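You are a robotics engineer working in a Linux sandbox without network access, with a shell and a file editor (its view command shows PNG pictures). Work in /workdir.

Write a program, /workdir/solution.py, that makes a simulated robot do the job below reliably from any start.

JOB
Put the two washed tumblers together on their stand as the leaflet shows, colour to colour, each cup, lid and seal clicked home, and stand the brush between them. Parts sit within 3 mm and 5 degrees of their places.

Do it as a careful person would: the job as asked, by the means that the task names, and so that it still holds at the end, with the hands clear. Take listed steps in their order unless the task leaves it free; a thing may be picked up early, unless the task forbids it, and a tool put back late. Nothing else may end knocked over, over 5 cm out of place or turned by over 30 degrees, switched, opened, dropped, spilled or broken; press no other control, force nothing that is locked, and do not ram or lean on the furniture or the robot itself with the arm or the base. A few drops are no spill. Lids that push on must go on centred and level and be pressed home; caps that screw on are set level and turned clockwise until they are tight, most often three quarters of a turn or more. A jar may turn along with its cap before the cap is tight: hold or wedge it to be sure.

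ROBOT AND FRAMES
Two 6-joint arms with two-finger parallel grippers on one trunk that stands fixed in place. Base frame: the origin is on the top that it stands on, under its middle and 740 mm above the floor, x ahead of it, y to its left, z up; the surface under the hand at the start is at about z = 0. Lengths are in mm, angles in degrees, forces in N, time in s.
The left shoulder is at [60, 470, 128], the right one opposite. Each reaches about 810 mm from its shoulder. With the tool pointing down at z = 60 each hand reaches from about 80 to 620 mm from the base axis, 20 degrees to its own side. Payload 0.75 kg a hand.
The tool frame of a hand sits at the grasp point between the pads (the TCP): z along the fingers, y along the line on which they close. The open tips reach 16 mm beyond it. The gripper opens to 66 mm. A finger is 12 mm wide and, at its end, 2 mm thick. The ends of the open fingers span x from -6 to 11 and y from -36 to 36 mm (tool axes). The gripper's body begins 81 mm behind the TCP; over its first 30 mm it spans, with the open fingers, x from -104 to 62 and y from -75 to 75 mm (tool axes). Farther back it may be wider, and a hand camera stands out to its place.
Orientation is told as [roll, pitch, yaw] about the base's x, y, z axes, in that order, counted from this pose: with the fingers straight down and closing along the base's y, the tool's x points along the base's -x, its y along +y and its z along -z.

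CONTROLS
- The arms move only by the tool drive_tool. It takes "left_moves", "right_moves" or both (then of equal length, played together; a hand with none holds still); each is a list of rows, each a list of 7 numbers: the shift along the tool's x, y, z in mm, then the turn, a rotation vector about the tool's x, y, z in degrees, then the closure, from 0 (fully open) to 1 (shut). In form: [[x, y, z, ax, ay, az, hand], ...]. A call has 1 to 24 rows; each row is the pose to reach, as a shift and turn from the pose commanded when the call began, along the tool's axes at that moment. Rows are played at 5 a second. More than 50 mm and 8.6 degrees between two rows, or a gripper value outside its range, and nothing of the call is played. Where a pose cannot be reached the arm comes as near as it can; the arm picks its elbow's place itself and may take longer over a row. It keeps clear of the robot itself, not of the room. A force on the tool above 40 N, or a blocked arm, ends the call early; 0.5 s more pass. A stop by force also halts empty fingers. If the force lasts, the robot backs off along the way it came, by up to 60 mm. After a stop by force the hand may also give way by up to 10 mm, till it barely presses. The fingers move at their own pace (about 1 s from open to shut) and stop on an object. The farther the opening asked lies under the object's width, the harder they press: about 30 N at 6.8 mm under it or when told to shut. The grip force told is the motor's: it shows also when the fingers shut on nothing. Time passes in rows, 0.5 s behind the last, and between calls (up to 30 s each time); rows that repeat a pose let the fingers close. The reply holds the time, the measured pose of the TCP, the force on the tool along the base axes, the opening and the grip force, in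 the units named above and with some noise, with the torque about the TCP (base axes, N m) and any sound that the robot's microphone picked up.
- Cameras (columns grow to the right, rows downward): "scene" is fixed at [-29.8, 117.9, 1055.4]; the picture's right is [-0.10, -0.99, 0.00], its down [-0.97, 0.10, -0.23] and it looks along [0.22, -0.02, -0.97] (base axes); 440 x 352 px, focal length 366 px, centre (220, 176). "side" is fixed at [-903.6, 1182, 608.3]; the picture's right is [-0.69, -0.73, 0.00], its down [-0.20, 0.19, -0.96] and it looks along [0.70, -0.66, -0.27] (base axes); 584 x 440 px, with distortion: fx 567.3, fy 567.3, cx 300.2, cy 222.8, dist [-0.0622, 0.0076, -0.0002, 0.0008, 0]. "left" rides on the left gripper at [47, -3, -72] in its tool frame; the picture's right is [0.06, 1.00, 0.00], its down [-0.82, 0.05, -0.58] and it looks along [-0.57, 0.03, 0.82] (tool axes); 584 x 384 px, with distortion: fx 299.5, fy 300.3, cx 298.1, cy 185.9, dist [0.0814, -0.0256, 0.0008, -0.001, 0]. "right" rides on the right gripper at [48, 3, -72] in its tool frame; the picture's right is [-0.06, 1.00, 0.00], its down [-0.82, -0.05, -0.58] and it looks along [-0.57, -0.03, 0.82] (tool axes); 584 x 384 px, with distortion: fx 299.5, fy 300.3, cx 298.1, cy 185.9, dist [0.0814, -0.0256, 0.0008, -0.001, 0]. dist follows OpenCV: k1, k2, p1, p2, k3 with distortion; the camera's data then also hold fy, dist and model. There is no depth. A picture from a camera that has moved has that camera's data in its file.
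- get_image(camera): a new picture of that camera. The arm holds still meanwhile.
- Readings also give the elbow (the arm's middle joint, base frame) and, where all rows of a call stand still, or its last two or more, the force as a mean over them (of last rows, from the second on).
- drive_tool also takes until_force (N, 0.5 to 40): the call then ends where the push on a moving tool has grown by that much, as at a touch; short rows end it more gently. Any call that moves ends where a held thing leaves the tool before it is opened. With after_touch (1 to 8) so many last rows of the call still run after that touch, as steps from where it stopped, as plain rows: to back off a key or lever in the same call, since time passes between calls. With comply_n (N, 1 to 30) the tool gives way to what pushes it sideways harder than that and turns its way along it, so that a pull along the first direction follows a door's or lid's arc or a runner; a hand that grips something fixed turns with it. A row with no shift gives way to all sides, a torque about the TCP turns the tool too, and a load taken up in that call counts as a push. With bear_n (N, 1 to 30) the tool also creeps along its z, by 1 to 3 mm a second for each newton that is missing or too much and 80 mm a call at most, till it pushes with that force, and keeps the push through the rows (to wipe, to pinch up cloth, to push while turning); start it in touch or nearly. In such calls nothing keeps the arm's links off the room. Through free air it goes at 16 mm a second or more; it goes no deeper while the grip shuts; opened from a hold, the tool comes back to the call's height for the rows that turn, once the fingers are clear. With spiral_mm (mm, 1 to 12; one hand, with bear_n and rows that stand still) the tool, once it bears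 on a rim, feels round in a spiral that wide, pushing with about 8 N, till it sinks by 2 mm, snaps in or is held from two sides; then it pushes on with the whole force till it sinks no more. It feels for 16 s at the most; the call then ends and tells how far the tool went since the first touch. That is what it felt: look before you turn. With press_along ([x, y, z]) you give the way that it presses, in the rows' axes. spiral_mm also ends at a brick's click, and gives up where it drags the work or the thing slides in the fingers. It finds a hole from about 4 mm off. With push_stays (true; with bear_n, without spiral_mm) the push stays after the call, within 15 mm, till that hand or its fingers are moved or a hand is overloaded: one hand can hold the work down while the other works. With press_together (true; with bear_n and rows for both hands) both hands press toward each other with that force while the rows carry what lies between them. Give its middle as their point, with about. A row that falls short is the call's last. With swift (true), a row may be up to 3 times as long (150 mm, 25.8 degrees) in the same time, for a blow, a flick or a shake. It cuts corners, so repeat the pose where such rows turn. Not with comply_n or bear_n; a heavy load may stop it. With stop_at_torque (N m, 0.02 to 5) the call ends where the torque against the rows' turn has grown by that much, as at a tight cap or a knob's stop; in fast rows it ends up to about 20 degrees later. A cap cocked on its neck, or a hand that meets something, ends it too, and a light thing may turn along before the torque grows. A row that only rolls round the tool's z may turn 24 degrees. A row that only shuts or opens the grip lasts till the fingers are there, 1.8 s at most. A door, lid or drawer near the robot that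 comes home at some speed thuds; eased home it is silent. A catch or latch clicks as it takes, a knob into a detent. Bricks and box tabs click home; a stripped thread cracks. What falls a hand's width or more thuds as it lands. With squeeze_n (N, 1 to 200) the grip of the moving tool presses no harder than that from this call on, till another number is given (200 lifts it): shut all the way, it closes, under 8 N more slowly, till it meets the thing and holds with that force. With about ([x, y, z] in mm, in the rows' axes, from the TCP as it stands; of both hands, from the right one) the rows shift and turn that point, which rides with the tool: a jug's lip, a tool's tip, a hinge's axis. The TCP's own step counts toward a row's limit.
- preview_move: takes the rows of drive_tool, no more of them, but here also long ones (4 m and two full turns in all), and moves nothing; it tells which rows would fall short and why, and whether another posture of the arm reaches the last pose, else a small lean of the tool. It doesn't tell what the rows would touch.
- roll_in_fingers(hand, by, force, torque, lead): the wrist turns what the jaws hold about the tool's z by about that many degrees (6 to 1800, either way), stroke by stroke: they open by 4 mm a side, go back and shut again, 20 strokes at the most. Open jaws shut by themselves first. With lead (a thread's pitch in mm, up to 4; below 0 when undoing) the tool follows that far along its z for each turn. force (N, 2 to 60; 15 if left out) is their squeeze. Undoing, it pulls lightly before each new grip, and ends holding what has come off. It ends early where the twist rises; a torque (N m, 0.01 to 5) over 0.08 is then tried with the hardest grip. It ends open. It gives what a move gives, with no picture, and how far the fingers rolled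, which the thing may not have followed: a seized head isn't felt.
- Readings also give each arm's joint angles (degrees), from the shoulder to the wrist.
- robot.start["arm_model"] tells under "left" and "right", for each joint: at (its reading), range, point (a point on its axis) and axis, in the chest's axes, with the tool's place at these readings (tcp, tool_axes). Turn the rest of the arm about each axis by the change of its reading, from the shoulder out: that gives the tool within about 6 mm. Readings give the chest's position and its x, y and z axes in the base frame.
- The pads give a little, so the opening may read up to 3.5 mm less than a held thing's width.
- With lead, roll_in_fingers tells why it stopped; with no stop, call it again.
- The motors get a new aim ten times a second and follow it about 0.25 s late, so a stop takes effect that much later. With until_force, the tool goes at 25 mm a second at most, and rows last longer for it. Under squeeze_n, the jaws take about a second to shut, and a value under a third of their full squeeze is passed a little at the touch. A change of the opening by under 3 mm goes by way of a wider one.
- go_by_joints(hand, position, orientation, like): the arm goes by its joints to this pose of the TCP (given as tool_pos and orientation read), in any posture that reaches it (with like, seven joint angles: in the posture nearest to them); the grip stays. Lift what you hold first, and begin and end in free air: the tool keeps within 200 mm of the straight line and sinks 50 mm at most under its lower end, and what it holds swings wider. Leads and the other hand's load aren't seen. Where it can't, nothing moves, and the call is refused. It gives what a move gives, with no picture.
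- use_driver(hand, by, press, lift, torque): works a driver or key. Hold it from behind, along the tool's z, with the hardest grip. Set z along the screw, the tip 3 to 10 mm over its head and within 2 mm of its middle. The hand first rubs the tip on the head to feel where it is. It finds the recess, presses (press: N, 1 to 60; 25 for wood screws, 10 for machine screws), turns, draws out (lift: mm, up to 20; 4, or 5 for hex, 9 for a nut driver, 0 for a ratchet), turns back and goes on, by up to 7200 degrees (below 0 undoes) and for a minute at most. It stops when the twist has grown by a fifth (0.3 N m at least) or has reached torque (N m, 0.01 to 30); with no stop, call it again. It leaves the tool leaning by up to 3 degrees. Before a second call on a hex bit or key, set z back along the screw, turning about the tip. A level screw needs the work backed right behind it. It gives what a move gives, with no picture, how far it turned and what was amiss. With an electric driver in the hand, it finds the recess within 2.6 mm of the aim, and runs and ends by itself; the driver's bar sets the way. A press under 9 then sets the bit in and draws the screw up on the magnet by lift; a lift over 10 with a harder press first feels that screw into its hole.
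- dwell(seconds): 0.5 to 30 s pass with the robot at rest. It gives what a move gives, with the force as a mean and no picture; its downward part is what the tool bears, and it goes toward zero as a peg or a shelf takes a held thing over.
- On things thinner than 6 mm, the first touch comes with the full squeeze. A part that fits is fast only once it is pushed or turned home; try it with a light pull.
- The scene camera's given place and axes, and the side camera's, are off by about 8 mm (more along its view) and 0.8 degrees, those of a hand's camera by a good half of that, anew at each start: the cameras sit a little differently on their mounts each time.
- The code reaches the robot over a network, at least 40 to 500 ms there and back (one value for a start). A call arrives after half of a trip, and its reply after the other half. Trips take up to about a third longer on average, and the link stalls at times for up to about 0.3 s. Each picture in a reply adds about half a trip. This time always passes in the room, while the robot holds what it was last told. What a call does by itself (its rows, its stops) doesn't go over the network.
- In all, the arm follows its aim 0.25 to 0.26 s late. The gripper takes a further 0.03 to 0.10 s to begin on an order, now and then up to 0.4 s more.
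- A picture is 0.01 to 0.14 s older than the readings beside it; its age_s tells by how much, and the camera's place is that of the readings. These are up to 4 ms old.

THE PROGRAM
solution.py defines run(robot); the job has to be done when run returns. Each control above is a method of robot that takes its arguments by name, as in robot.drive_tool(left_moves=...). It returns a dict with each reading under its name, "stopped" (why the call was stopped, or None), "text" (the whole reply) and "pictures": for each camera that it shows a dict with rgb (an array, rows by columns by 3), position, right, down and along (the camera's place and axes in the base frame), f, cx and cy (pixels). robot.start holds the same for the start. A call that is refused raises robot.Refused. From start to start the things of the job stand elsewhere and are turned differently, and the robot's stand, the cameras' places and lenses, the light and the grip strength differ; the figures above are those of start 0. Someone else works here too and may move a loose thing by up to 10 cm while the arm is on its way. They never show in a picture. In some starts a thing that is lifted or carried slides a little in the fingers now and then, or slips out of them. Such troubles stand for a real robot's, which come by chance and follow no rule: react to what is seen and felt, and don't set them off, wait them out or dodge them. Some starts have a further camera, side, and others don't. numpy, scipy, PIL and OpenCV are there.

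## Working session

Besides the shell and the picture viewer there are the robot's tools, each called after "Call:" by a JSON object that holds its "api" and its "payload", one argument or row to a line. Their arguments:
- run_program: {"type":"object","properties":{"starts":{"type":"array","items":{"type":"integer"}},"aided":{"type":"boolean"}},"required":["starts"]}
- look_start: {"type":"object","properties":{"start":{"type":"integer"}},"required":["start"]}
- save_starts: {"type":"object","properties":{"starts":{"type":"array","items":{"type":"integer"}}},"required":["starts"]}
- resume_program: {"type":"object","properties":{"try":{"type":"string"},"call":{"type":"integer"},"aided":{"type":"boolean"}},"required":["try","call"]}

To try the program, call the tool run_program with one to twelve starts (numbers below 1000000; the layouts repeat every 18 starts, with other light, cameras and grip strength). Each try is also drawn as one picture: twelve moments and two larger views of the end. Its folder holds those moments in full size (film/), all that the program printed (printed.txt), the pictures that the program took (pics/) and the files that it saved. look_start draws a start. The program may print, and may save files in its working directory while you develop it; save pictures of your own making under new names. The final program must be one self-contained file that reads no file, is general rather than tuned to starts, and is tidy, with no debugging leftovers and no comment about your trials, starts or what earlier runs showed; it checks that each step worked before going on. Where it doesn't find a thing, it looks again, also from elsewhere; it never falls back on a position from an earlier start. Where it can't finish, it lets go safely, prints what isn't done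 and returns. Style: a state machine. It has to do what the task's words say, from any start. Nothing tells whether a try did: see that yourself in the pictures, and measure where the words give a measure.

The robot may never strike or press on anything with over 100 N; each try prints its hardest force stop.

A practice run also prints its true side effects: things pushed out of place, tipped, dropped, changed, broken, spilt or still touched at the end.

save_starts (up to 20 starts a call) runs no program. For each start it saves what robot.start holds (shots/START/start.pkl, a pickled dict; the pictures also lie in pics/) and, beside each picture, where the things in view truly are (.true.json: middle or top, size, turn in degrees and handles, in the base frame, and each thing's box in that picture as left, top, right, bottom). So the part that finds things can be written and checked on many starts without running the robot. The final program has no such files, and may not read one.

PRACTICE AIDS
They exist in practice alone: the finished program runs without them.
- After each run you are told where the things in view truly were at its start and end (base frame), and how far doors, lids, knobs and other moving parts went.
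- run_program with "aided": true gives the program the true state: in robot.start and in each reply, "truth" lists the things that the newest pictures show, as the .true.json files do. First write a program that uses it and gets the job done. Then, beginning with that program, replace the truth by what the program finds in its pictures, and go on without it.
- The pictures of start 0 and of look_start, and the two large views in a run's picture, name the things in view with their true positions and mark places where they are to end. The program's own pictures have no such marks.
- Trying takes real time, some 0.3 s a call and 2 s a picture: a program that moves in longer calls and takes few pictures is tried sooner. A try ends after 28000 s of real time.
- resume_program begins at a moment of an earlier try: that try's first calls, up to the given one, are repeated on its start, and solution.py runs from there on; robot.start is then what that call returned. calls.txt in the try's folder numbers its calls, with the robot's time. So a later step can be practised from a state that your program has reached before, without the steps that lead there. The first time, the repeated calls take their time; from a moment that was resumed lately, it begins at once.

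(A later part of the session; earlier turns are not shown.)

```bash
cd /workdir && cat src/d_estimate.py src/b_shapes.py
```

```text
# -------------------------------------------------------------- estimation

class Belief:
    """One Kalman filter over the errors of the arms and the poses of all things."""

    def __init__(self):
        self.nodes, self.cov = [], np.zeros((0, 0))

    def add(self, node, sigma):
        first = len(self.cov)
        self.cov = np.pad(self.cov, (0, len(sigma)))
        index = np.arange(first, len(self.cov))
        self.cov[index, index] = np.square(sigma)
        if node not in self.nodes:
            self.nodes.append(node)
        return index

    def update(self, jacobian, fit):
        cross = self.cov @ jacobian.T
        gain = cross @ np.linalg.inv(np.eye(6) + fit.information @ (jacobian @ cross + fit.noise))
        self.cov -= gain @ fit.information @ cross.T
        self.cov = (self.cov + self.cov.T) / 2
        for node in self.nodes:
            node.correct(gain @ fit.evidence)


class Node:
    """A frame whose pose on its parent (the table, if there is none) is being estimated."""

    def __init__(self, belief, parent=None, local=np.eye(4), sigma=(0,) * 6):
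        self.belief, self.parent, self.local = belief, parent, local
        self.index = belief.add(self, sigma)

    def frame(self):
        return self.parent.frame() @ self.local if self.parent else self.local

    def jacobian(self):
        columns = self.parent.jacobian() if self.parent else np.zeros((6, len(self.belief.cov)))
        columns[:, self.index] += adjoint(self.frame())
        return columns

    def correct(self, change):
        self.local = self.local @ step_pose(change[self.index])

    def doubt(self, sigma, about):
        """Covariance of the node's own step, for deviations told in the frame about."""
        spread = adjoint(inverse(self.frame()) @ about) * np.array(sigma)
        return spread @ spread.T

    def loosen(self, cov):
        self.belief.cov[np.ix_(self.index, self.index)] += cov

    def fade(self, share):
        self.belief.cov[self.index] *= share
        self.belief.cov[:, self.index] *= share


class Flange(Node):
    """The true tool frame: the joint readings plus their offsets and flex, and a small wandering rest."""
    WANDER = np.array([.5, .5, .4, .1, .1, .1])

    def __init__(self, belief, side, q):
        super().__init__(belief, sigma=self.WANDER)
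        self.side, self.q, self.error = side, q, np.zeros(12)
        self.error_index = belief.add(self, [1.5, 1.5, 1.5, 2, 2, 2.5, 0, .7, .7, .7, .7, 0])

    def offsets(self, q):
        return self.error[:6] + self.error[6:] * joint_load(self.side, q)

    def frame(self, q=None):
        q = self.q if q is None else q
        return forward(self.side, q + self.offsets(q)) @ self.local

    def readings_for(self, frame):
        q = backward(self.side, frame @ inverse(self.local))
        return None if q is None else q - self.offsets(q)

    def jacobian(self):
        columns = super().jacobian()
        twists = forward(self.side, self.q + self.offsets(self.q), True)[1]
        columns[:, self.error_index] = np.hstack([twists, twists * joint_load(self.side, self.q)])
        return columns

    def correct(self, change):
        super().correct(change)
        self.error = self.error + change[self.error_index]

    def moved_to(self, q):
        share = np.exp(-np.linalg.norm(q - self.q) / 15)
        self.q, self.local = q, step_pose(pose_step(self.local) * share)
        self.fade(share)
        self.loosen(np.diag((1 - share ** 2) * self.WANDER ** 2))
        drifting = self.error_index[:6]
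        self.belief.cov[drifting, drifting] += (1 - share) * .02 ** 2


class Thing(Node):
    """Something in the scene: known once found, missed when not where it was, fast when it cannot shift on its parent."""

    def __init__(self, belief, kind, colour, shape):
        super().__init__(belief)
        self.kind, self.colour, self.shape = kind, colour, shape
        self.name = f'{colour} {kind}'.strip()
        self.known = self.missed = self.fast = False
        self.pivot = pose(shape.middle)

    def put(self, parent, frame, sigma, pivot=None):
        """Starts the estimate afresh. Deviations are told about the pivot, along its axes."""
        self.parent, self.local = parent, inverse(parent.frame()) @ frame if parent else frame
        self.pivot = inverse(frame) @ (pose(apply(frame, self.shape.middle)) if pivot is None else pivot)
        self.known, self.missed, self.fast = True, False, False
        self.fade(0)
        self.loosen(self.spread(sigma))

    def spread(self, sigma):
        return self.doubt(sigma, self.frame() @ self.pivot)

    def lost(self):
        return not self.known or self.missed and self.parent is None

    def middle(self):
        return apply(self.frame(), self.shape.middle)

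    def loose(self):
        return self.parent is None and self.kind != 'stand'

    def held(self):
        return self.parent is not None and self.parent.kind == 'fingers'

    def rests_on(self, other):
        return self.parent is other or isinstance(self.parent, Thing) and self.parent.rests_on(other)


class View:
    """What a camera at some pose can see: hands are masked out, things hide each other."""

    def __init__(self, lens, camera, blocks, things):
        self.lens, self.camera = lens, camera
        self.mask = np.zeros(lens.size[::-1], np.uint8)
        for block in blocks:
            lens.cover(self.mask, apply(inverse(camera), block), 4)
        cv2.rectangle(self.mask, (0, 0), tuple(int(n) - 1 for n in lens.size), 1, 6)
        self.placed = [(thing, thing.frame()) for thing in things]

    def open_to_view(self, thing, frame, points):
        """Which points of the thing are in the picture and unhidden, and which are not hidden by itself."""
        eye = self.camera[:3, 3]
        seen = apply(inverse(self.camera) @ frame, points)
        local_eye = apply(inverse(frame), eye)
        free = ~np.any([piece.hides(points, local_eye) for piece in thing.shape.pieces], 0)
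        shown = free & (seen[:, 2] > 20) & (self.lens.lookup(self.mask[None], 0, self.lens.project(seen)) == 0)
        for other, at in self.placed:
            if other is not thing and shown.any():
                middle = apply(at, other.shape.middle) - eye
                sight = unit(apply(frame, points) - eye)
                near = shown & (np.linalg.norm(np.cross(sight, middle), axis=1) < other.shape.reach)
                if near.any():
                    there, its_eye = apply(inverse(at) @ frame, points[near]), apply(inverse(at), eye)
                    shown[near] = ~np.any([piece.hides(there, its_eye) for piece in other.shape.pieces], 0)
        return shown, free

    def edges(self, thing, frame):
        """The thing's edge points that show, their tangents and outward directions, and their share of its outline."""
        points, tangents, outward = thing.shape.edges(apply(inverse(frame), self.camera[:3, 3]))
        shown, free = self.open_to_view(thing, frame, points + .4 * outward)
        return points[shown], tangents[shown], outward[shown], shown.sum() / max(free.sum(), 1)

    def patches(self, thing, frame):
        points, paints, areas = thing.shape.patches(apply(inverse(frame), self.camera[:3, 3]))
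        shown = self.open_to_view(thing, frame, points)[0] if len(points) else []
        return points[shown], paints[shown], areas[shown]


class Fit:
    """Fits a thing's edges to a picture, from a guess with a covariance, and scores the result."""

    def __init__(self, picture, view, thing, frame, cov):
        self.picture, self.view, self.thing, self.frame = picture, view, thing, frame
        self.step, self.information, self.evidence = np.zeros(6), np.zeros((6, 6)), np.zeros(6)
        self.relative = inverse(view.camera) @ frame
        self.scale = picture.lens.focal[0] / max(apply(self.relative, thing.shape.middle)[2], 50)
        error = adjoint(pose(thing.shape.middle)) * np.repeat([.15 + .35 / self.scale, .15], 3)
        self.noise = error @ error.T            # what a picture is off by, however well it is fitted
        self.cov = cov + self.noise
        self.edge = self.paint = self.score = 0.
        self.paints_seen = 0
        self.sample()

    def result(self):
        return self.frame @ step_pose(self.step)

    def sample(self):
        self.points, self.tangents, self.outward, self.shown = self.view.edges(self.thing, self.result())
        self.usable = len(self.points) >= 12

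    def pixels(self, points):
        return self.picture.lens.project(apply(self.relative @ step_pose(self.step), points))

    def outline(self):
        pixels = self.pixels(self.points)
        return pixels, unit(self.pixels(self.points + .5 * self.tangents) - pixels)[:, ::-1] * [1, -1]

    def jacobian(self, points, directions):
        """How far the points move along picture directions, per step of the thing."""
        relative = self.relative @ step_pose(self.step)
        seen = apply(relative, points)
        pull = np.c_[directions, -(directions * seen[:, :2]).sum(1) / seen[:, 2]]
        pull = (pull * self.picture.lens.focal[0] / seen[:, 2:]) @ relative[:3, :3]
        return np.c_[pull, np.radians(np.cross(points, pull))]

    def search(self, effort=1.):
        """Tries poses drawn from the covariance, ever closer round the best; returns that one's merit."""
        picture, lookup = self.picture, self.picture.lens.lookup
        few = slice(None, None, len(self.points) // 60 + 1)
        pixels, normals = (x[few] for x in self.outline())
        layers = np.round(np.arctan2(normals[:, 1], normals[:, 0]) / np.pi * picture.DIRECTIONS).astype(int)
        patches, paints, areas = self.view.patches(self.thing, self.result())
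        some = slice(None, None, len(patches) // 30 + 1)
        points = np.vstack([self.points[few], patches[some]])
        values, vectors = np.linalg.eigh(self.cov)
        root = vectors * np.sqrt(np.maximum(values, 0))
        motion = self.jacobian(np.repeat(points, 2, 0), np.tile(np.eye(2), (len(points), 1))) @ root
        _, sizes, modes = np.linalg.svd(motion / np.sqrt(len(points)), full_matrices=False)
        if sizes[0] < 1.2:
            return 1.
        motion, start = (motion @ modes.T).T.astype(np.float32), self.pixels(points).astype(np.float32)
        count = int(np.clip(effort * 20 * np.prod(1 + sizes / 2.5), 150, 6000 * effort))
        random, best = np.random.default_rng(0), np.zeros((1, 6))
        for level, spread in ((1, 1.4), (1, np.minimum(3.5 / sizes, .7)), (0, np.minimum(2 / sizes, .5)),
                              (0, np.minimum(1 / sizes, .3))):
            tries = np.vstack([best, best[np.arange(count) % len(best)] + random.normal(size=(count, 6)) * spread])
            moved = start + (tries.astype(np.float32) @ motion).reshape(len(tries), -1, 2)
            merit = lookup(picture.edges[level], layers % picture.DIRECTIONS, moved[:, :len(pixels)]).mean(1)
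            if len(patches):
                share = lookup(picture.paints, paints[some], moved[:, len(pixels):]) @ areas[some] / areas[some].sum()
                merit = merit * (.1 + share)
            merit = merit * np.exp(-.015 * (tries ** 2).sum(1))
            best, count = tries[np.argsort(-merit)[:count // 60 + 2]], max(count // 2, 150)
        self.step = self.step + root @ modes.T @ best[0]
        self.sample()
        return merit.max()

    def refine(self):
        """Draws the outline onto the nearest edges.

        Shading makes a thing look thicker or thinner, so its girth at either end is fitted along with its pose.
        """
        blur, swell = np.hypot(.2, .12 * self.scale), np.zeros(2)
        for reach in (7, 5, 4, 3, 2, 2, 1.5):
            if reach in (4, 1.5):
                self.sample()
            if not self.usable:
                return self
            pixels, normals = self.outline()
            along = np.clip(self.points[:, 2:] / self.thing.shape.height, 0, 1)
            girth = np.sign(((self.pixels(self.points + .3 * self.outward) - pixels) * normals).sum(1, keepdims=True))
            girth = girth * np.c_[along, 1 - along] * blur * self.thing.shape.girth_doubt
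            bias = np.clip(girth @ swell, -3 * blur, 3 * blur)
            offsets, found = self.picture.nearest_edges(pixels + normals * bias[:, None], normals, reach)
            jacobian = self.jacobian(self.points, normals)
            weights = found / (1 + (offsets / (blur + .15 * reach)) ** 2) ** 2 / blur ** 2 * 20 / (len(pixels) + 20)
            to_swell = np.linalg.solve(np.eye(2) + girth.T * weights @ girth, girth.T * weights)
            weighted = jacobian.T * weights - jacobian.T * weights @ girth @ to_swell
            wanted = offsets + bias + jacobian @ self.step
            self.information, self.evidence = weighted @ jacobian, weighted @ wanted
            self.step = self.cov @ np.linalg.solve(np.eye(6) + self.information @ self.cov, self.evidence)
            swell = to_swell @ (wanted - jacobian @ self.step)
        self.edge = np.mean(found & (np.abs(offsets) < .55 + 1.2 * blur))
        points, paints, areas = self.view.patches(self.thing, self.result())
        match = self.picture.lens.lookup(self.picture.paints, paints, self.pixels(points))
        self.paint = match @ areas / areas.sum() if len(points) > 3 else 1.
        self.paints_seen = np.sum(np.bincount(paints, match) > 2.5)
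        astray = self.thing.parent is None and min(self.ends(), default=1) < .2
        self.score = 0. if astray else self.edge * min(1., self.paint / .75)
        return self

    def ends(self):
        """For each end of a rod that shows, how clearly the paint stops there."""
        eye = inverse(self.relative @ step_pose(self.step))[:3, 3]
        for paint, height, way in self.thing.shape.ends:
            points = np.outer(height + way * np.array([-13, -10, -7, 6, 9, 12]), UP)
            if self.view.open_to_view(self.thing, self.result(), points + 9 * unit(eye - points))[0].all():
                share = self.picture.lens.lookup(self.picture.paints, PAINTS.index(paint), self.pixels(points))
                yield share[:3].mean() - share[3:].mean()

    def solve(self):
        """The fit from the best of a search; or from the guess itself, if a strong edge near by misled the search."""
        direct = copy.copy(self)
        if self.usable:
            self.search()
        return self if self.refine().score > .7 else max(self, direct.refine(), key=lambda fit: fit.score)


# ------------------------------------------------------------------ shapes

class Turned:
    """A turned solid: its (radius, height) outline, a paint for each stretch, and its marked corners."""

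    def __init__(self, outline, paints, marked=(), at=(0, 0, 0)):
        self.corner = np.array(outline, float)
        self.run = np.roll(self.corner, -1, 0) - self.corner
        self.normal = unit(self.run[:, ::-1] * [1, -1])
        self.paints, self.marked, self.at = paints, marked, np.array(at, float)
        self.radius, self.height = self.corner.max(0)
        around = np.radians(np.arange(0, 360, 30))
        self.hull = np.vstack([self.ring(self.corner[i], around) for i in range(len(self.corner))]) + self.at

    @staticmethod
    def ring(rz, angles):
        rz = np.broadcast_to(rz, (len(angles), 2))
        return np.c_[rz[:, 0] * np.cos(angles), rz[:, 0] * np.sin(angles), rz[:, 1]]

    def facing(self, stretch, rz, angles, eye):
        """How squarely a stretch faces the eye at these angles, times the distance."""
        across = eye[0] * np.cos(angles) + eye[1] * np.sin(angles)
        return self.normal[stretch, 0] * (across - rz[0]) + self.normal[stretch, 1] * (eye[2] - rz[1])

    def edges(self, eye, spacing):
        """Yields points, tangents and outward directions of the edges that can show from the eye."""
        eye = eye - self.at
        for i, rz in enumerate(self.corner):
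            if rz[0] > 0:
                a = np.linspace(0, 2 * np.pi, int(np.clip(2 * np.pi * rz[0] / spacing, 16, 120)), False)
                before, after = self.facing(i - 1, rz, a, eye), self.facing(i, rz, a, eye)
                convex = self.run[i - 1] @ self.normal[i] > 0
                a = a[(before * after < 0) & convex | (i in self.marked) & (np.maximum(before, after) > 0)]
                yield (self.ring(rz, a) + self.at, self.ring((1, 0), a + np.pi / 2),
                       self.ring(unit(self.normal[i - 1] + self.normal[i]), a))
            count = int(np.linalg.norm(self.run[i]) / spacing)
            if self.normal[i, 0] > .7 and count:
                grazing = (rz[0] - self.normal[i, 1] * (eye[2] - rz[1]) / self.normal[i, 0]) / np.hypot(*eye[:2])
                if abs(grazing) < 1:
                    a = np.arctan2(eye[1], eye[0]) + np.repeat([1, -1], count) * np.arccos(grazing)
                    along = np.tile(np.arange(count) + .5, 2)[:, None] / count
                    yield (self.ring(rz + along * self.run[i], a) + self.at,
                           self.ring(unit(self.run[i]), a), self.ring(self.normal[i], a))

    def patches(self, eye):
        """Yields painted points that face the eye, with their paint and apparent area."""
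        eye = eye - self.at
        around = np.arctan2(eye[1], eye[0]) + np.radians(np.arange(0, 360, 24))
        for i, paint in enumerate(self.paints):
            length = np.linalg.norm(self.run[i])
            count = int(length / 16) + 1
            for j in range(count * (paint != '.')):
                rz = self.corner[i] + self.run[i] * (j + .5) / count
                square = self.facing(i, rz, around, eye) / np.linalg.norm(eye - UP * rz[1])
                best = square > np.clip(.7 * square.max(), .12, .4)
                yield (self.ring(rz + .3 * self.normal[i], around[best]) + self.at, paint,
                       square[best] * rz[0] * length / count)

    def hides(self, points, eye):
        """Which of the lines of sight from the points to the eye pass through the solid."""
        start, sight = (points - self.at)[:, None], (eye - points)[:, None]
        rise = np.where(self.run[:, 1] == 0, .02, self.run[:, 1])
        slope = self.run[:, 0] / rise
        r0, dr = self.corner[:, 0] + slope * (start[..., 2] - self.corner[:, 1]), slope * sight[..., 2]
        a = (sight[..., :2] ** 2).sum(-1) - dr ** 2
        b = (sight[..., :2] * start[..., :2]).sum(-1) - r0 * dr
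        square = b * b - a * ((start[..., :2] ** 2).sum(-1) - r0 ** 2)
        t = (np.array([1, -1])[:, None, None] * np.sqrt(np.abs(square)) - b) / np.where(a == 0, 1e-9, a)
        share = (start[..., 2] + t * sight[..., 2] - self.corner[:, 1]) / rise
        return ((square > 0) & (t > 0) & (t < 1) & (share >= 0) & (share <= 1)).any((0, 2))


class Flat:
    """Straight edges, and painted points between them."""

    def __init__(self, lines, paint='.', points=np.zeros((0, 3)), area=0.):
        self.lines, self.paint, self.points, self.area = np.array(lines, float), paint, np.array(points, float), area
        self.hull = self.lines.reshape(-1, 3)

    def edges(self, eye, spacing):
        for start, end in self.lines:
            along = np.linspace(.06, .94, int(np.linalg.norm(end - start) / spacing / 1.5) + 2)[:, None]
            yield start + along * (end - start), unit(end - start) + 0 * along, UP + 0 * along

    def patches(self, eye):
        if len(self.points):
            yield self.points, self.paint, np.full(len(self.points), self.area)

    def hides(self, points, eye):
        return np.zeros(len(points), bool)


class Shape:
    """Pieces in one frame. A rod also has ends, each a paint, the height where it stops and the way on."""

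    def __init__(self, *pieces, ends=()):
        self.pieces, self.ends = pieces, ends
        self.hull = np.vstack([piece.hull for piece in pieces])
        self.middle = (self.hull.min(0) + self.hull.max(0)) / 2
        self.reach = np.linalg.norm(self.hull - self.middle, axis=1).max()
        self.radius, self.height = np.hypot(*self.hull[:, :2].T).max(), self.hull[:, 2].max()
        self.girth_doubt = 0 if isinstance(pieces[0], Flat) else 30 / self.radius

    def edges(self, eye):
        spacing = max(np.linalg.norm(eye - self.middle) / 75, .8)
        return [np.vstack(x) for x in zip(*(e for piece in self.pieces for e in piece.edges(eye, spacing)))]

    def patches(self, eye):
        found = [p for piece in self.pieces for p in piece.patches(eye)]
        return (np.vstack([np.zeros((0, 3))] + [points for points, _, _ in found]),
                np.array([PAINTS.index(paint) for points, paint, _ in found for _ in points], int),
                np.concatenate([np.zeros(0)] + [area for _, _, area in found]))


PAINTS = 'townld'                   # teal, orange, wood, neutral, lighter or darker than all round
COLOURS = ('teal', 'orange')
BOARD, BOARD_TOP = np.array([100., 48.]), 12.      # half the board's length and width, and its height
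RING_AT = {'teal': (-56, -5.9, BOARD_TOP), 'orange': (56, -5.9, BOARD_TOP)}
TUBE_AT = (0, 31.4, BOARD_TOP)
OUTLINES = {
    'ring': ([(30.55, 0), (35.4, 0), (35.4, 12.4), (32.45, 12.4), (30.55, 10.5)], '.ccc.', (0, 1)),
    'boot': ([(0, 0), (27.9, 0), (29.4, 2.4), (29.5, 30), (27.05, 30), (25.7, 4.3), (0, 4.3)], '..c.cc.', (3, 4)),
    'cup': ([(0, 0), (22.4, 0), (24.6, 2.3), (24.6, 25), (26, 45), (28.1, 65), (29, 80), (28.9, 96.5),
             (28.9, 105), (26.7, 105), (20, 4), (0, 4)], '..ccccc.....', (7,)),
    'lid': ([(0, 0), (24, 0), (25, 1.9), (25, 8.65), (29.4, 8.65), (29.4, 19.55), (27.95, 21.9),
             (10.7, 21.9), (9.1, 20.4), (9.1, 1), (0, 1)], '....c.c....', (8,)),
    'seal': ([(0, 0), (7.4, 0), (8.4, 1.7), (8.4, 7.85), (13.4, 7.85), (13.4, 16.7), (12, 19), (7.05, 19),
              (4.85, 15.8), (4.85, 1), (0, 1)], '....c.c....', (7,)),
    'straw': ([(0, 0), (4, 0), (4, 170), (0, 170)], '.c..', ()),
    'brush': ([(0, 0), (3.4, 0), (4.8, 2), (4.8, 112), (2.1, 115.7), (0, 115.7)], '..n...', ()),
    'bristles': ([(0, 134.3), (1, 134.3), (4.3, 137), (4.3, 172), (1, 174.3), (0, 174.3)], '..n...', ()),
}
RESTS = {'stand': (0,), 'boot': (0, 90, 180), 'cup': (0, 87, 180), 'lid': (0, 90, 180), 'seal': (0, 51, 90, 180),
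         'straw': (90,), 'brush': (90,)}        # the tilts at which a thing can rest on the table


def turned(kind, colour='', at=(0, 0, 0)):
    outline, paints, marked = OUTLINES[kind]
    return Turned(outline, paints.replace('c', colour[:1]), marked, at)


def part_shape(kind, colour):
    if kind == 'brush':
        return Shape(turned(kind), turned('bristles'), ends=[('d', 134.5, -1), ('d', 174, 1)])
    return Shape(turned(kind, colour), ends=[(colour[0], 0, -1), (colour[0], 170, 1)] if kind == 'straw' else ())


def stand_shape():
    corners = [(*BOARD * side, BOARD_TOP - .5) for side in ((-1, -1), (1, -1), (1, 1), (-1, 1))]
    wood = [(x, y, BOARD_TOP + .3) for x in (-88, -57, -20, 20, 57, 88) for y in (-43, -6, 40)]
    board = Flat(list(zip(corners, np.roll(corners, 1, 0))), 'w', [p for p in wood if p[1] != -6 or abs(p[0]) == 57], 90)
    tube = Turned([(6.2, 0), (10.2, 0), (10.2, 45.8), (6.2, 45.8)], '.w..', (3,), TUBE_AT)
    return Shape(board, tube, *(turned('ring', colour, RING_AT[colour]) for colour in COLOURS))


def finger_shape(width):
    """The edges of the two fingers that their own camera sees."""
    lines = np.array([[(-15.9, 3.9, -23), (-1.65, -.1, 15.8)], [(-1.65, -.1, 15.8), (8.4, -.07, 15.8)],
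                      [(8.4, 1.3, 15.8), (16, 19, -23)]]) + [0, width / 2, 0]
    return Shape(Flat(np.vstack([lines, lines * [1, -1, 1]])))


def slab(near, far):
    """Corners of a block between two cross-sections, each (x from, x to, y from, y to, z)."""
    return np.array([(x, y, s[4]) for s in (near, far) for x in s[:2] for y in s[2:4]], float)


def hand_blocks(width):
    """The hand as blocks in the tool frame: four for the fingers, then carriage, rail, camera, bracket, wrist."""
    half = width / 2
    finger = [slab((-1.7, 8.4, 0, 1.5, 15.8), (-16, 16, 3.9, 19, -23)) + [0, half, 0],
              slab((-16, 16, 3.9, 19, -23), (-27, 25, 6, 24, -46)) + [0, half, 0]]
    return finger + [f * [1, -1, 1] for f in finger] + [
        slab((-28, 33, -half - 26, half + 26, -44), (-28, 33, -half - 32, half + 32, -72)),
        slab((-27, 27, -75, 75, -72), (-27, 27, -75, 75, -102)),
        slab((27, 62, -16, 16, -66), (27, 62, -16, 16, -100)),
        slab((-104, -27, -24, 24, -81), (-104, -27, -24, 24, -128)),
        slab((-35, 35, -42, 42, -102), (-35, 35, -42, 42, -230))]


@functools.lru_cache
def hand_points(width):
    """Points over the hand's surface, and the berth that each should keep from things."""
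    points = []
    for block in hand_blocks(width):
        corners = block.reshape(2, 2, 2, 3)
        spacing = 30 if block[0, 2] < -100 else 16
        shares = [np.linspace(0, 1, int(np.abs(np.diff(corners, axis=i)).max() / spacing) + 2) for i in range(3)]
        blend = np.einsum('ia,jb,kc,abcx->ijkx', *(np.c_[1 - s, s] for s in shares), corners)
        outer = np.ones(blend.shape[:3], bool)
        outer[1:-1, 1:-1, 1:-1] = False
        points.append(blend[outer])
    points = np.vstack(points)
    return points, np.interp(points[:, 2], [-45, 8], [8, 0])
```

```bash
cd /workdir && cat src/e_arm.py && cat dev/stress.py dev/instr.py dev/load.py
```

```text
# -------------------------------------------------------------------- arms

PAD = np.array([3.4, 0, 11])        # where the fingers bear on a part, in their frame


class Trouble(Exception):
    """A step did not go as planned."""


class Link:
    """Passes calls on to the robot, hands the readings to the arms and keeps the sounds that were heard."""

    def __init__(self, robot):
        self.robot, self.arms, self.sounds = robot, {}, []

    def call(self, control, **arguments):
        try:
            reply = getattr(self.robot, control)(**arguments)
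        except self.robot.Refused as refusal:
            raise Trouble(f'{control} was refused: {refusal}') from refusal
        self.sounds += re.findall('snap|pop', str(reply.get('heard', '')))
        if control != 'get_image':
            stopped = reply['stopped'] or 'out of reach' in reply['text']
            for arm in self.arms.values():
                arm.read(reply)
                arm.aim_known &= not stopped
            if stopped:
                raise Trouble(reply['stopped'] or 'out of reach')
        return reply


class Arm:
    """One arm: its readings, the estimate of its true pose, and its motion."""
    OPEN = 66.
    # reading minus command after a joint has last moved down or up its scale, in degrees
    LAG = np.array([[.2, .5, .9, .25, .35, .2], [-.2, .1, 0., -.25, -.25, -.2]])
    SLACK = np.array([.06, .1, .06, .04, .04, .1])      # smaller turns are not worth making
    GIVE = np.array([.2, .125, .15, .6, .5, 1.])        # degrees per N m

    def __init__(self, link, side, belief):
        self.link, self.side = link, side
        self.closure, self.held = 0., None
        self.learned = np.zeros((2, 6))
        self.read(link.robot.start)
        self.aim, self.aim_known = self.q - self.lag(self.q).mean(0), False
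        data = link.robot.start['pictures'][side]
        self.lens, self.mount = Lens(data), inverse(forward(side, self.q)) @ camera_pose(data)
        self.flange = Flange(belief, side, self.q)
        self.camera = Node(belief, self.flange, self.mount, (3.2, 3.2, 5.5, .5, .5, .5))
        self.fingers = Thing(belief, 'fingers', '', finger_shape(self.OPEN))
        self.fingers.put(self.flange, self.flange.frame(), (.8, .3, .8, .3, .3, .3), self.flange.frame())

    def read(self, reply):
        def told(name):
            return reply[f'{self.side}_{name}']
        rotation = Rotation.from_euler('xyz', told('orientation'), degrees=True).as_matrix() @ FINGERS_DOWN
        self.q = np.delete(told('joint angles'), 2)
        self.q = self.sharpened(pose(told('tool_pos'), rotation))
        self.width, self.force = told('grip_width'), np.array(told('contact_force'))

    def sharpened(self, tool):
        """The joint readings, made to agree with the more finely told tool pose."""
        near, twists = forward(self.side, self.q, True)
        weight = np.r_[[.4] * 3, np.ones(3), [.2] * 6]
        rows = np.vstack([adjoint(inverse(near)) @ twists, np.eye(6)]) * weight[:, None]
        wanted = np.r_[pose_step(inverse(near) @ tool), np.zeros(6)] * weight
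        return self.q + np.linalg.lstsq(rows, wanted, rcond=None)[0]

    def frame(self, q=None):
        """Where the fingers truly are at these readings."""
        return self.flange.frame(self.q if q is None else q) @ self.fingers.local

    def solve(self, frame):
        """The readings at which the fingers truly are at the frame, or None."""
        q = self.flange.readings_for(frame @ inverse(self.fingers.local))
        return q if joint_margin(q) > 0 else None

    def camera_at(self, frame):
        return frame @ inverse(self.fingers.local) @ self.camera.local

    def blocks(self, frame, width=None):
        return [apply(frame, block) for block in hand_blocks(self.width if width is None else width)]

    def body(self, q, width=OPEN, load=None):
        """Points on the hand, its load and the forearm at readings q, and the berth that each should keep."""
        frame, (points, berth) = self.frame(q), hand_points(round(width))
        load = np.zeros((0, 3)) if load is None else load
        forearm = np.linspace(apply(frame, (0, 0, -200)), elbow_at(self.side, q), 7)
        return (np.vstack([apply(frame, np.vstack([points, load])), forearm]),
                np.r_[berth, np.zeros(len(load)), np.full(len(forearm), 45)])

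    def lag(self, q):
        lag = self.LAG + self.learned
        lag[0, 1] += 1.4 * joint_load(self.side, q)[1]
        return lag

    def send(self, aims, **options):
        """Plays joint commands as rows."""
        for first in range(0, len(aims), 24):
            some, base = aims[first:first + 24], inverse(forward(self.side, self.aim))
            rows = [[*pose_step(base @ forward(self.side, aim)).tolist(), self.closure] for aim in some]
            self.link.call('drive_tool', **{self.side + '_moves': rows}, **options)
            self.aim = some[-1]

    def anchor(self):
        """Makes the robot's commanded pose known again, after the start or a stop."""
        if not self.aim_known:
            self.aim = self.q - self.lag(self.q).mean(0)
            tool = forward(self.side, self.aim)
            angles = Rotation.from_matrix(tool[:3, :3] @ FINGERS_DOWN).as_euler('xyz', degrees=True)
            self.link.call('go_by_joints', hand=self.side, position=tool[:3, 3].tolist(),
                           orientation=angles.tolist(), like=np.insert(self.q, 2, 0).tolist())
            self.aim_known = True

    def rows_along(self, aims, pace, ease):
        """Spaces commands along a chain of joint commands: fast in the middle, slow at the ends."""
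        steps = [pose_step(inverse(forward(self.side, a)) @ forward(self.side, b)) for a, b in zip(aims, aims[1:])]
        travelled = np.cumsum([0] + [max(np.linalg.norm(s[:3]), 5.8 * np.linalg.norm(s[3:]), 1e-3) for s in steps])
        marks = [0.]
        while marks[-1] < travelled[-1]:
            marks.append(marks[-1] + min(ease, pace, max(12., .6 * (travelled[-1] - marks[-1]))))
            ease *= 2.2
        marks = travelled[-1] * (1 - np.array(marks[-2::-1]) / marks[-1])
        return list(np.array([np.interp(marks, travelled, joint) for joint in np.transpose(aims)]).T)

    def move(self, *legs, pace=42., ease=8., learn=True):
        """Goes along chains of joint readings, leading each joint by the lag of the way it turns."""
        self.anchor()
        start, q, aim, rows = self.q, self.q, self.aim, []
        way = np.full(6, -1)
        for leg in legs:
            aims = [aim]
            aim = np.r_[q[0] - self.lag(q)[:, 0].mean(), aim[1:]]
            for goal in leg:
                pieces = int(np.abs(goal - q).max() / 3) + 1
                turning = np.abs(goal - q) > self.SLACK
                way = np.where(turning, goal > q, way)
                for share in np.arange(1, pieces + 1) / pieces:
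                    between = q + (goal - q) * share
                    aim = np.where(turning, between - self.lag(between)[way, range(6)], aim)
                    aims.append(aim)
                q = np.where(turning, goal, q)
            rows += self.rows_along(aims, pace, ease)
        self.send(rows)
        for joint in np.flatnonzero((np.abs(self.q - start) > .1) & (way >= 0) & learn):
            self.learned[way[joint], joint] += .6 * np.clip(self.q[joint] - q[joint], -.6, .6)

    def straight(self, goal, start=None):
        """Joint readings along the straight line to the goal, or None if some are out of reach."""
        start = self.frame() if start is None else start
        step = pose_step(inverse(start) @ goal)
        pieces = int(max(np.linalg.norm(step[:3]), 4 * np.linalg.norm(step[3:])) / 15) + 1
        chain = [self.solve(start @ step_pose(step * i / pieces)) for i in range(1, pieces + 1)]
        return None if any(q is None for q in chain) else chain

    def glide(self, goal, pace=20., ease=3., learn=True):
        chain = self.straight(goal)
        if chain is None:
            raise Trouble(f'the {self.side} hand cannot reach its goal')
        self.move(chain, pace=pace, ease=ease, learn=learn)

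    def creep(self, point, target):
        """Brings a point that rides on the fingers to a target near by.

        The big joints stick when they turn back. So the arm only sinks, by the elbow alone where the shoulder
        would have to rise for it, and the wrist does the sideways part.
        """
        off, twists = target - apply(self.frame(), point), self.twists(target)
        sinking = np.array([0, 0, min(off[2], 0), 0, 0, 0])
        step = np.linalg.solve(twists, sinking)
        if step[1] < 0:
            step = np.r_[0, 0, np.linalg.solve(twists[2:, 2:], sinking[2:])]
        aside = off[:2] - twists[:2] @ step
        if np.hypot(*aside) > .4:
            step[3:5] += np.clip(np.linalg.lstsq(twists[:2, 3:5], aside, rcond=.15)[0], -1, 1)
        self.move([self.q + step], pace=10., ease=4., learn=False)

    def settle(self, goal, point, tolerance):
        """Comes to rest with a point that rides on the fingers over its place in the goal, always from above."""
        self.glide(goal)
        for attempt in range(12):
            off, slack = apply(goal, point) - apply(self.frame(), point), .3 * max(attempt - 3, 0)
            if np.hypot(*off[:2]) > 3.5 or off[2] > 2.5 + slack:
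                self.glide(raised(goal, 7 * (off[2] > 2.5)))
            elif np.hypot(*off[:2]) > tolerance + slack or off[2] < -1.5 - slack:
                self.creep(point, apply(goal, point) - .25 * off[2] * UP)
            else:
                return
        raise Trouble(f'the {self.side} hand does not come to rest at its goal')

    def twists(self, point):
        """How a point on the hand moves and turns per degree of each joint."""
        return adjoint(pose(-point)) @ forward(self.side, self.q + self.flange.offsets(self.q), True)[1]

    def push(self, rest, force):
        """Commands the soft joints so far beyond the rest command that the fingers bear down with a force."""
        lever = self.twists(apply(self.frame(), PAD))[2]
        self.send([rest - self.GIVE * np.degrees(force * lever) / 1000])

    def relax(self):
        """Takes all load off what the fingers touch."""
        self.anchor()
        self.send(self.rows_along([self.aim, self.q - self.lag(self.q).mean(0)], 25., 25.))

    def set_fingers(self, width, squeeze=200.):
        self.anchor()
        self.closure = float(np.clip(1 - width / self.OPEN, 0, 1))
        self.send([self.aim] * 2, squeeze_n=squeeze)

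# ======== dev stress: deliberate drops and leaning rods ========
_carry,_release,_plain_run=Job.carry,Job.release,run
_S={'dropped':set(),'tilted':set()}
def _stress_carry(s):
    rng=_S['rng']; part=s.part
    if part not in _S['dropped']:
        _S['dropped'].add(part)
        if rng.random()<.3:
            arm=s.arm; here=part.middle(); seat=s.planner.seat(part)[:3,3]
            for _ in range(30):
                at=here+(seat-here)*rng.uniform(0,1)+rng.normal(size=3)*15; at[2]=rng.uniform(130,200)+70*(part.kind in RODS)
                lean=rng.choice([0,20,45,70]) if part.kind not in RODS else rng.uniform(0,60)
                f=pose(at,leaning(bearing(at-SHOULDER[arm.side]),lean)); q=arm.solve(f)
                if q is not None and s.planner.route(arm,q): break
            s.travel(arm,f); _log('  DEVDROP',part.name,np.round(at),'lean',round(lean),'tilt',round(angle_between((arm.frame()@part.local)[:3,2],UP)))
            arm.set_fingers(Arm.OPEN); raise Trouble('dev drop')
    return _carry(s)
_stress_carry.__name__='carry'
def _stress_release(s):
    part=s.part
    if part.kind in RODS and s.plan.spot is None and part not in _S['tilted']:
        _S['tilted'].add(part); foot=(s.arm.frame()@part.local)[:3,3]; pivot=foot+UP*(120 if part.kind=='straw' else 22)
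        axis=turn(2,_S['rng'].uniform(0,360))[:,0]; _log('  DEVTILT')
        s.arm.glide(pose(pivot+UP)@step_pose(np.r_[0,0,0,axis*4.5])@pose(-pivot)@s.arm.frame())
    return _release(s)
_stress_release.__name__='release'
Job.carry,Job.release=_stress_carry,_stress_release
def run(robot):
    _S['rng']=np.random.default_rng(int(abs(sum(robot.start['right_tool_pos'])*1000))); _plain_run(robot)


# ======== dev instrumentation ========
import pickle,time,io,os,zlib
np.set_printoptions(precision=2,suppress=True,linewidth=200)
TRUTH={'stand':'tumbler stand','leaflet':'leaflet','brush':'straw brush'}
for _c in COLOURS:
    for _k,_n in dict(boot='silicone boot',cup='tumbler',lid='tumbler lid',seal='straw seal',straw='straw').items(): TRUTH[f'{_c} {_k}']=f'{_c} {_n}'
_NS=globals()
class _P(pickle.Pickler):
    def persistent_id(s,o):
        if isinstance(o,type) and _NS.get(o.__name__) is o and o.__module__==_NS['__name__']: return ('cls',o.__name__)
        if isinstance(o,_Spy): return ('robot',)
class _Spy:
    def __init__(s,robot): s._r=robot; s.start=robot.start; s.Refused=robot.Refused; s.n=0; s.clock=0; s.truth={}; s.log=[]; s.note(robot.start)
    def note(s,r):
        s.clock=r.get('clock',s.clock)
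        if 'truth' in r:
            t=r['truth']; s.truth={x['name']:x for x in (t['things'] if isinstance(t,dict) else t)}
    def __getattr__(s,k):
        f=getattr(s._r,k)
        def g(**kw):
            s.n+=1; r=f(**kw); s.note(r); s.log.append((s.n,k,kw,{a:b for a,b in r.items() if a!='pictures'}))
            if k!='get_image':
                side='left' if 'left_moves' in kw or kw.get('hand')=='left' else 'right'; job=s.job; ex=''
                if job.part and TRUTH[job.part.name] in s.truth:
                    t=s.truth[TRUTH[job.part.name]]; ex=f"true {[int(v) for v in t['centre']]} t{t['tilt']}"
                    if job.arm and job.arm.held and job.arm.side==side and _ST['state'] in('aim','insert','release'):
                        ex+=f' rel {_rel(job,s)}'
                if _ST['state'] in LOUD or r['stopped'] or r.get('heard'):
                    _log(f'      #{s.n} t{s.clock:.0f} {side[0]} z{r[side+"_tool_pos"][2]:.1f} F{r[side+"_contact_force"]} w{r[side+"_grip_width"]} {ex} {r["stopped"] or ""} {str(r.get("heard","")).upper()}')
            elif r.get('heard'): _log('      HEARD in picture',r['heard'])
            return r
        return g
_ST={'n':0,'state':''}
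_F=open('log.txt','w')
_print=print
def _log(*a): _print(*a,file=_F,flush=True)
def print(*a):
    import sys,traceback
    if sys.exc_info()[0] not in(None,Trouble): a+=(traceback.format_exc(),)
    _log('!!',*a); _print(f'[{_ST["spy"].n} {_ST["state"]}]',*a)
def _bottom(t,h):
    return np.array(t['centre'])
def _rel(job,spy):
    """true middle of the part relative to its true place"""
    p=job.part; sup=job.planner.support(p); a,b=spy.truth.get(TRUTH[p.name]),spy.truth.get(TRUTH[sup.name])
    if not(a and b): return ''
    if sup.kind=='stand': at=np.array(b['centre'])*[1,1,0]+turn(2,b['yaw'])@(RING_AT[p.colour] if p.colour else TUBE_AT)
    else: at=np.array(b['centre'])+UP*(HANDLING[p.kind].seat-sup.shape.height/2)
    return np.round(np.array(a['centre'])-UP*p.shape.height/2-at).astype(int).tolist()
def _snap(job,name,extra=None):
    b=io.BytesIO(); _P(b).dump((job,extra)); open(name,'wb').write(zlib.compress(b.getvalue(),1))
def overlay(scene,arm,data,fits,scale=1,label=''):
    im=cv2.resize(data['rgb'][::-1,::-1,::-1],None,fx=scale,fy=scale,interpolation=cv2.INTER_CUBIC).copy(); view=scene.view(arm); W=arm.lens.size-1
    cs,_=cv2.findContours(view.mask[::-1,::-1].copy(),cv2.RETR_LIST,cv2.CHAIN_APPROX_SIMPLE); cv2.drawContours(im,[(c*scale).astype(np.int32) for c in cs],-1,(90,90,0),1)
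    for t in scene.things:
        if not t.known: continue
        pts,_,_,sh=view.edges(t,t.frame())
        if not len(pts): continue
        u=(W-arm.lens.project(apply(inverse(view.camera)@t.frame(),pts))+.5)*scale-.5; f=fits.get(t); col=(255,0,255) if f else (0,0,255) if t.missed else (0,255,255)
        for p in u: cv2.circle(im,tuple(np.round(p*16).astype(int).tolist()),8,col,-1,cv2.LINE_AA,4)
        cv2.putText(im,t.kind[:3]+(f' {f.edge*100:.0f}/{f.paint*100:.0f}/{f.shown*100:.0f}' if f else ''),tuple(np.clip(u.min(0)-[0,3],[0,10],None).astype(int).tolist()),0,.38,(0,255,0),1,cv2.LINE_AA)
    if scene.leaflet.frame is not None:
        f=apply(inverse(view.camera),scene.leaflet.face()[[0,1,3,2]])
        for a,b in zip(f,np.roll(f,1,0)):
            P=np.linspace(a,b,40); P=P[P[:,2]>30]
            for p in (W-arm.lens.project(P))*scale: cv2.circle(im,tuple(np.clip(p,-99,9999).astype(int).tolist()),1,(255,255,0),-1)
    cv2.putText(im,label,(4,im.shape[0]-5),0,.45,(0,255,255),1,cv2.LINE_AA)
    return im
def _short(t): return t.colour[:1]+t.kind[:3]
def run(robot):
    spy=_ST['spy']=_Spy(robot); job=spy.job=Job(spy); st=_ST; t00=time.process_time(); first=dict(spy.truth)
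    shoot,study,survey=Scene.shoot,Scene.study,Scene.survey
    def myshoot(scene,arm,data=None):
        shot=shoot(scene,arm,data); st['n']+=1; shot.n=st['n']
        _snap(job,f'look_{shot.n:03d}.pkz',(arm.side,shot.data,(),{},spy.truth)); return shot
    def mystudy(scene,shot,*a):
        t0=time.process_time(); fits=study(scene,shot,*a); dt=time.process_time()-t0; n=shot.n; arm=shot.arm
        cv2.imwrite(f'ov_{n:03d}.jpg',overlay(scene,arm,shot.data,fits,1,f'{n} {arm.side} {st["state"]} {job.part.name if job.part else ""}'),[1,92])
        out=[]
        for t in scene.things:
            if t in fits or (t.known and t.missed):
                e=np.round(t.middle()-spy.truth[TRUTH[t.name]]['centre']).astype(int).tolist() if TRUTH[t.name] in spy.truth else ''
                out.append(f'{_short(t)}:'+(f'{fits[t].score*100:.0f}' if t in fits else 'MISS')+str(e).replace(' ',''))
        if out or st['state']!='survey': _log(f'    look {n} {arm.side} {dt:.1f}s',' '.join(out))
        return fits
    Scene.shoot,Scene.study=myshoot,mystudy
    def wrap(name):
        f=getattr(Job,name)
        def g(s):
            st['state']=name; ex=''
            if name=='approach': ex=f'{s.arm.side} lean {s.plan.lean} tips {s.plan.tips} cost {s.plan.cost:.0f} spot {None if s.plan.spot is None else s.plan.spot[:2,3]}'
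            if name in('release','insert') and s.arm.held:
                fr=s.arm.frame()@s.part.local; ex=f"est {fr[:3,3]-s.destination()[0][:3,3]} axis {np.degrees(fr[:2,2])} true {_rel(s,spy)}"
            if name in('lift','tighten'): ex=f"pad off {apply(s.arm.frame(),PAD)-apply(s.pick_frames()[0],PAD)}"
            if name=='choose' and s.part and s.planner.seated(s.part): ex=f'true {_rel(s,spy)} home {s.part in s.home} doubted {[p.name for p in s.doubted]}'
            _log(f'  [{spy.n} t{spy.clock:.0f}] {name} {s.part.name if s.part else ""} {ex}')
            return f(s)
        g.__name__=name; setattr(Job,name,g)
    for name in STATES:
        if hasattr(Job,name): wrap(name)
    try: job.run()
    finally:
        pickle.dump(spy.log,open('log.pkl','wb')); _snap(job,'end.pkz'); print('cpu',round(time.process_time()-t00),'clock',spy.clock,'looks',st['n'])
STATES='survey choose search prepare approach grasp tighten straighten lift carry aim insert release check recover withdraw let_go inspect finish'.split()
LOUD=('insert','grasp','release','tighten','aim','lift','straighten')
"""exec the src files in one namespace, plus debugging helpers"""
import glob,pickle,json,sys,time,os
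for _f in sorted(glob.glob('/workdir/src/*.py')): exec(compile(open(_f).read(),_f,'exec'))
np.set_printoptions(precision=2,suppress=True,linewidth=170)
TRUTH={'stand':'tumbler stand','leaflet':'leaflet','brush':'straw brush'}
for c in COLOURS:
    for k,n in dict(boot='silicone boot',cup='tumbler',lid='tumbler lid',seal='straw seal',straw='straw').items(): TRUTH[f'{c} {k}']=f'{c} {n}'
class Fake:
    def __init__(s,start): s.start=start
def overlay(scene,arm,data,fits,scale=1,label=''):
    im=cv2.resize(data['rgb'][::-1,::-1,::-1],None,fx=scale,fy=scale,interpolation=cv2.INTER_CUBIC).copy(); view=scene.view(arm); W=arm.lens.size-1
    cs,_=cv2.findContours(view.mask[::-1,::-1].copy(),cv2.RETR_LIST,cv2.CHAIN_APPROX_SIMPLE); cv2.drawContours(im,[(c*scale).astype(np.int32) for c in cs],-1,(90,90,0),1)
    for t in scene.things:
        if not t.known: continue
        pts,_,_,sh=view.edges(t,t.frame())
        if not len(pts): continue
        u=(W-arm.lens.project(apply(inverse(view.camera)@t.frame(),pts))+.5)*scale-.5; f=fits.get(t); col=(255,0,255) if f else (0,0,255) if t.missed else (0,255,255)
        for p in u: cv2.circle(im,tuple(np.round(p*16).astype(int).tolist()),8,col,-1,cv2.LINE_AA,4)
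        cv2.putText(im,t.kind[:3]+(f' {f.edge*100:.0f}/{f.paint*100:.0f}/{f.shown*100:.0f}' if f else ''),tuple(np.clip(u.min(0)-[0,3],[0,10],None).astype(int).tolist()),0,.38,(0,255,0),1,cv2.LINE_AA)
    if scene.leaflet.frame is not None:
        f=apply(inverse(view.camera),scene.leaflet.face()[[0,1,3,2]])
        for a,b in zip(f,np.roll(f,1,0)):
            P=np.linspace(a,b,40); P=P[P[:,2]>30]
            for p in (W-arm.lens.project(P))*scale: cv2.circle(im,tuple(np.clip(p,-99,9999).astype(int).tolist()),1,(255,255,0),-1)
    cv2.putText(im,label,(4,im.shape[0]-5),0,.45,(0,255,255),1,cv2.LINE_AA)
    return im
def sheet(ims,cols,out='/tmp/m.png'):
    ims=ims+[ims[0]*0]*(-len(ims)%cols); cv2.imwrite(out,np.vstack([np.hstack(ims[i:i+cols]) for i in range(0,len(ims),cols)]))
def errors(scene,truth):
    out={}
    for t in scene.things:
        if t.known and TRUTH[t.name] in truth:
            c=truth[TRUTH[t.name]]['centre']; m=apply(t.frame(),[96,0,133]) if t.kind=='leaflet' else t.middle()
            out[t.name+('?' if t.missed else '')]=np.round(m-c,1).tolist()
    if scene.leaflet.frame is not None and 'leaflet' in truth: out['leaflet']=np.round(apply(scene.leaflet.frame,[96,0,133])-truth['leaflet']['centre']).tolist()
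    return out
def verbose():
    old=Fit.refine
    def f(s):
        old(s); print('     fit',s.thing.name,np.round(apply(s.result(),s.thing.shape.middle)),'yaw',round(bearing(s.result()[:3,2 if s.thing.kind in RODS else 0])),'e/p/shown %.2f %.2f %.2f'%(s.edge,s.paint,s.shown),'step',s.step); return s
    Fit.refine=f
if os.environ.get('V'): verbose()
import zlib,io
class _U(pickle.Unpickler):
    def persistent_load(s,p): return globals()[p[1]] if p[0]=='cls' else None
def snap(run,n):
    """job, (side,data,args,kwargs,truth)"""
    name=f'look_{n:03d}.pkz' if isinstance(n,int) else n
    return _U(io.BytesIO(zlib.decompress(open(f'/workdir/runs/{run}/{name}','rb').read()))).load()
def reshape(job):
    sc=job.scene; sc.stand.shape=stand_shape(); sc.stand.fast=False
    for (k,c),t in sc.parts.items(): t.shape=part_shape(k,c); t.fast=getattr(t,"fast",False)
    for a in sc.arms.values(): a.fingers.shape=finger_shape(66.)
def zoom(fit,data,z=5,size=(400,400)):
    """crop round a fit: green found edges, red not found"""
    px,nr=fit.outline(); off,found=fit.picture.nearest_edges(px,nr,1.5); c=(px.min(0)+px.max(0))/2
    z=min(z,.9*min(np.array(size)/np.ptp(px,axis=0))); M=np.array([[-z,0,size[0]/2+z*c[0]],[0,-z,size[1]/2+z*c[1]]])
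    im=cv2.warpAffine(data['rgb'][...,::-1].copy(),M,size,flags=cv2.INTER_CUBIC); im=(255*(im/255)**.7).astype(np.uint8); blur=np.hypot(.2,.12*fit.scale)
    for p,o,f in zip(px@M[:,:2].T+M[:,2],off,found): cv2.circle(im,tuple(np.round(p*16).astype(int).tolist()),20,(0,255,0) if f and abs(o)<.45+1.2*blur else (0,255,255) if f else (0,0,255),-1,cv2.LINE_AA,4)
    cv2.putText(im,f'{fit.thing.name} e{fit.edge:.2f} p{fit.paint:.2f} s{fit.shown:.2f}',(3,12),0,.45,(255,255,255),1,cv2.LINE_AA)
    return im
```

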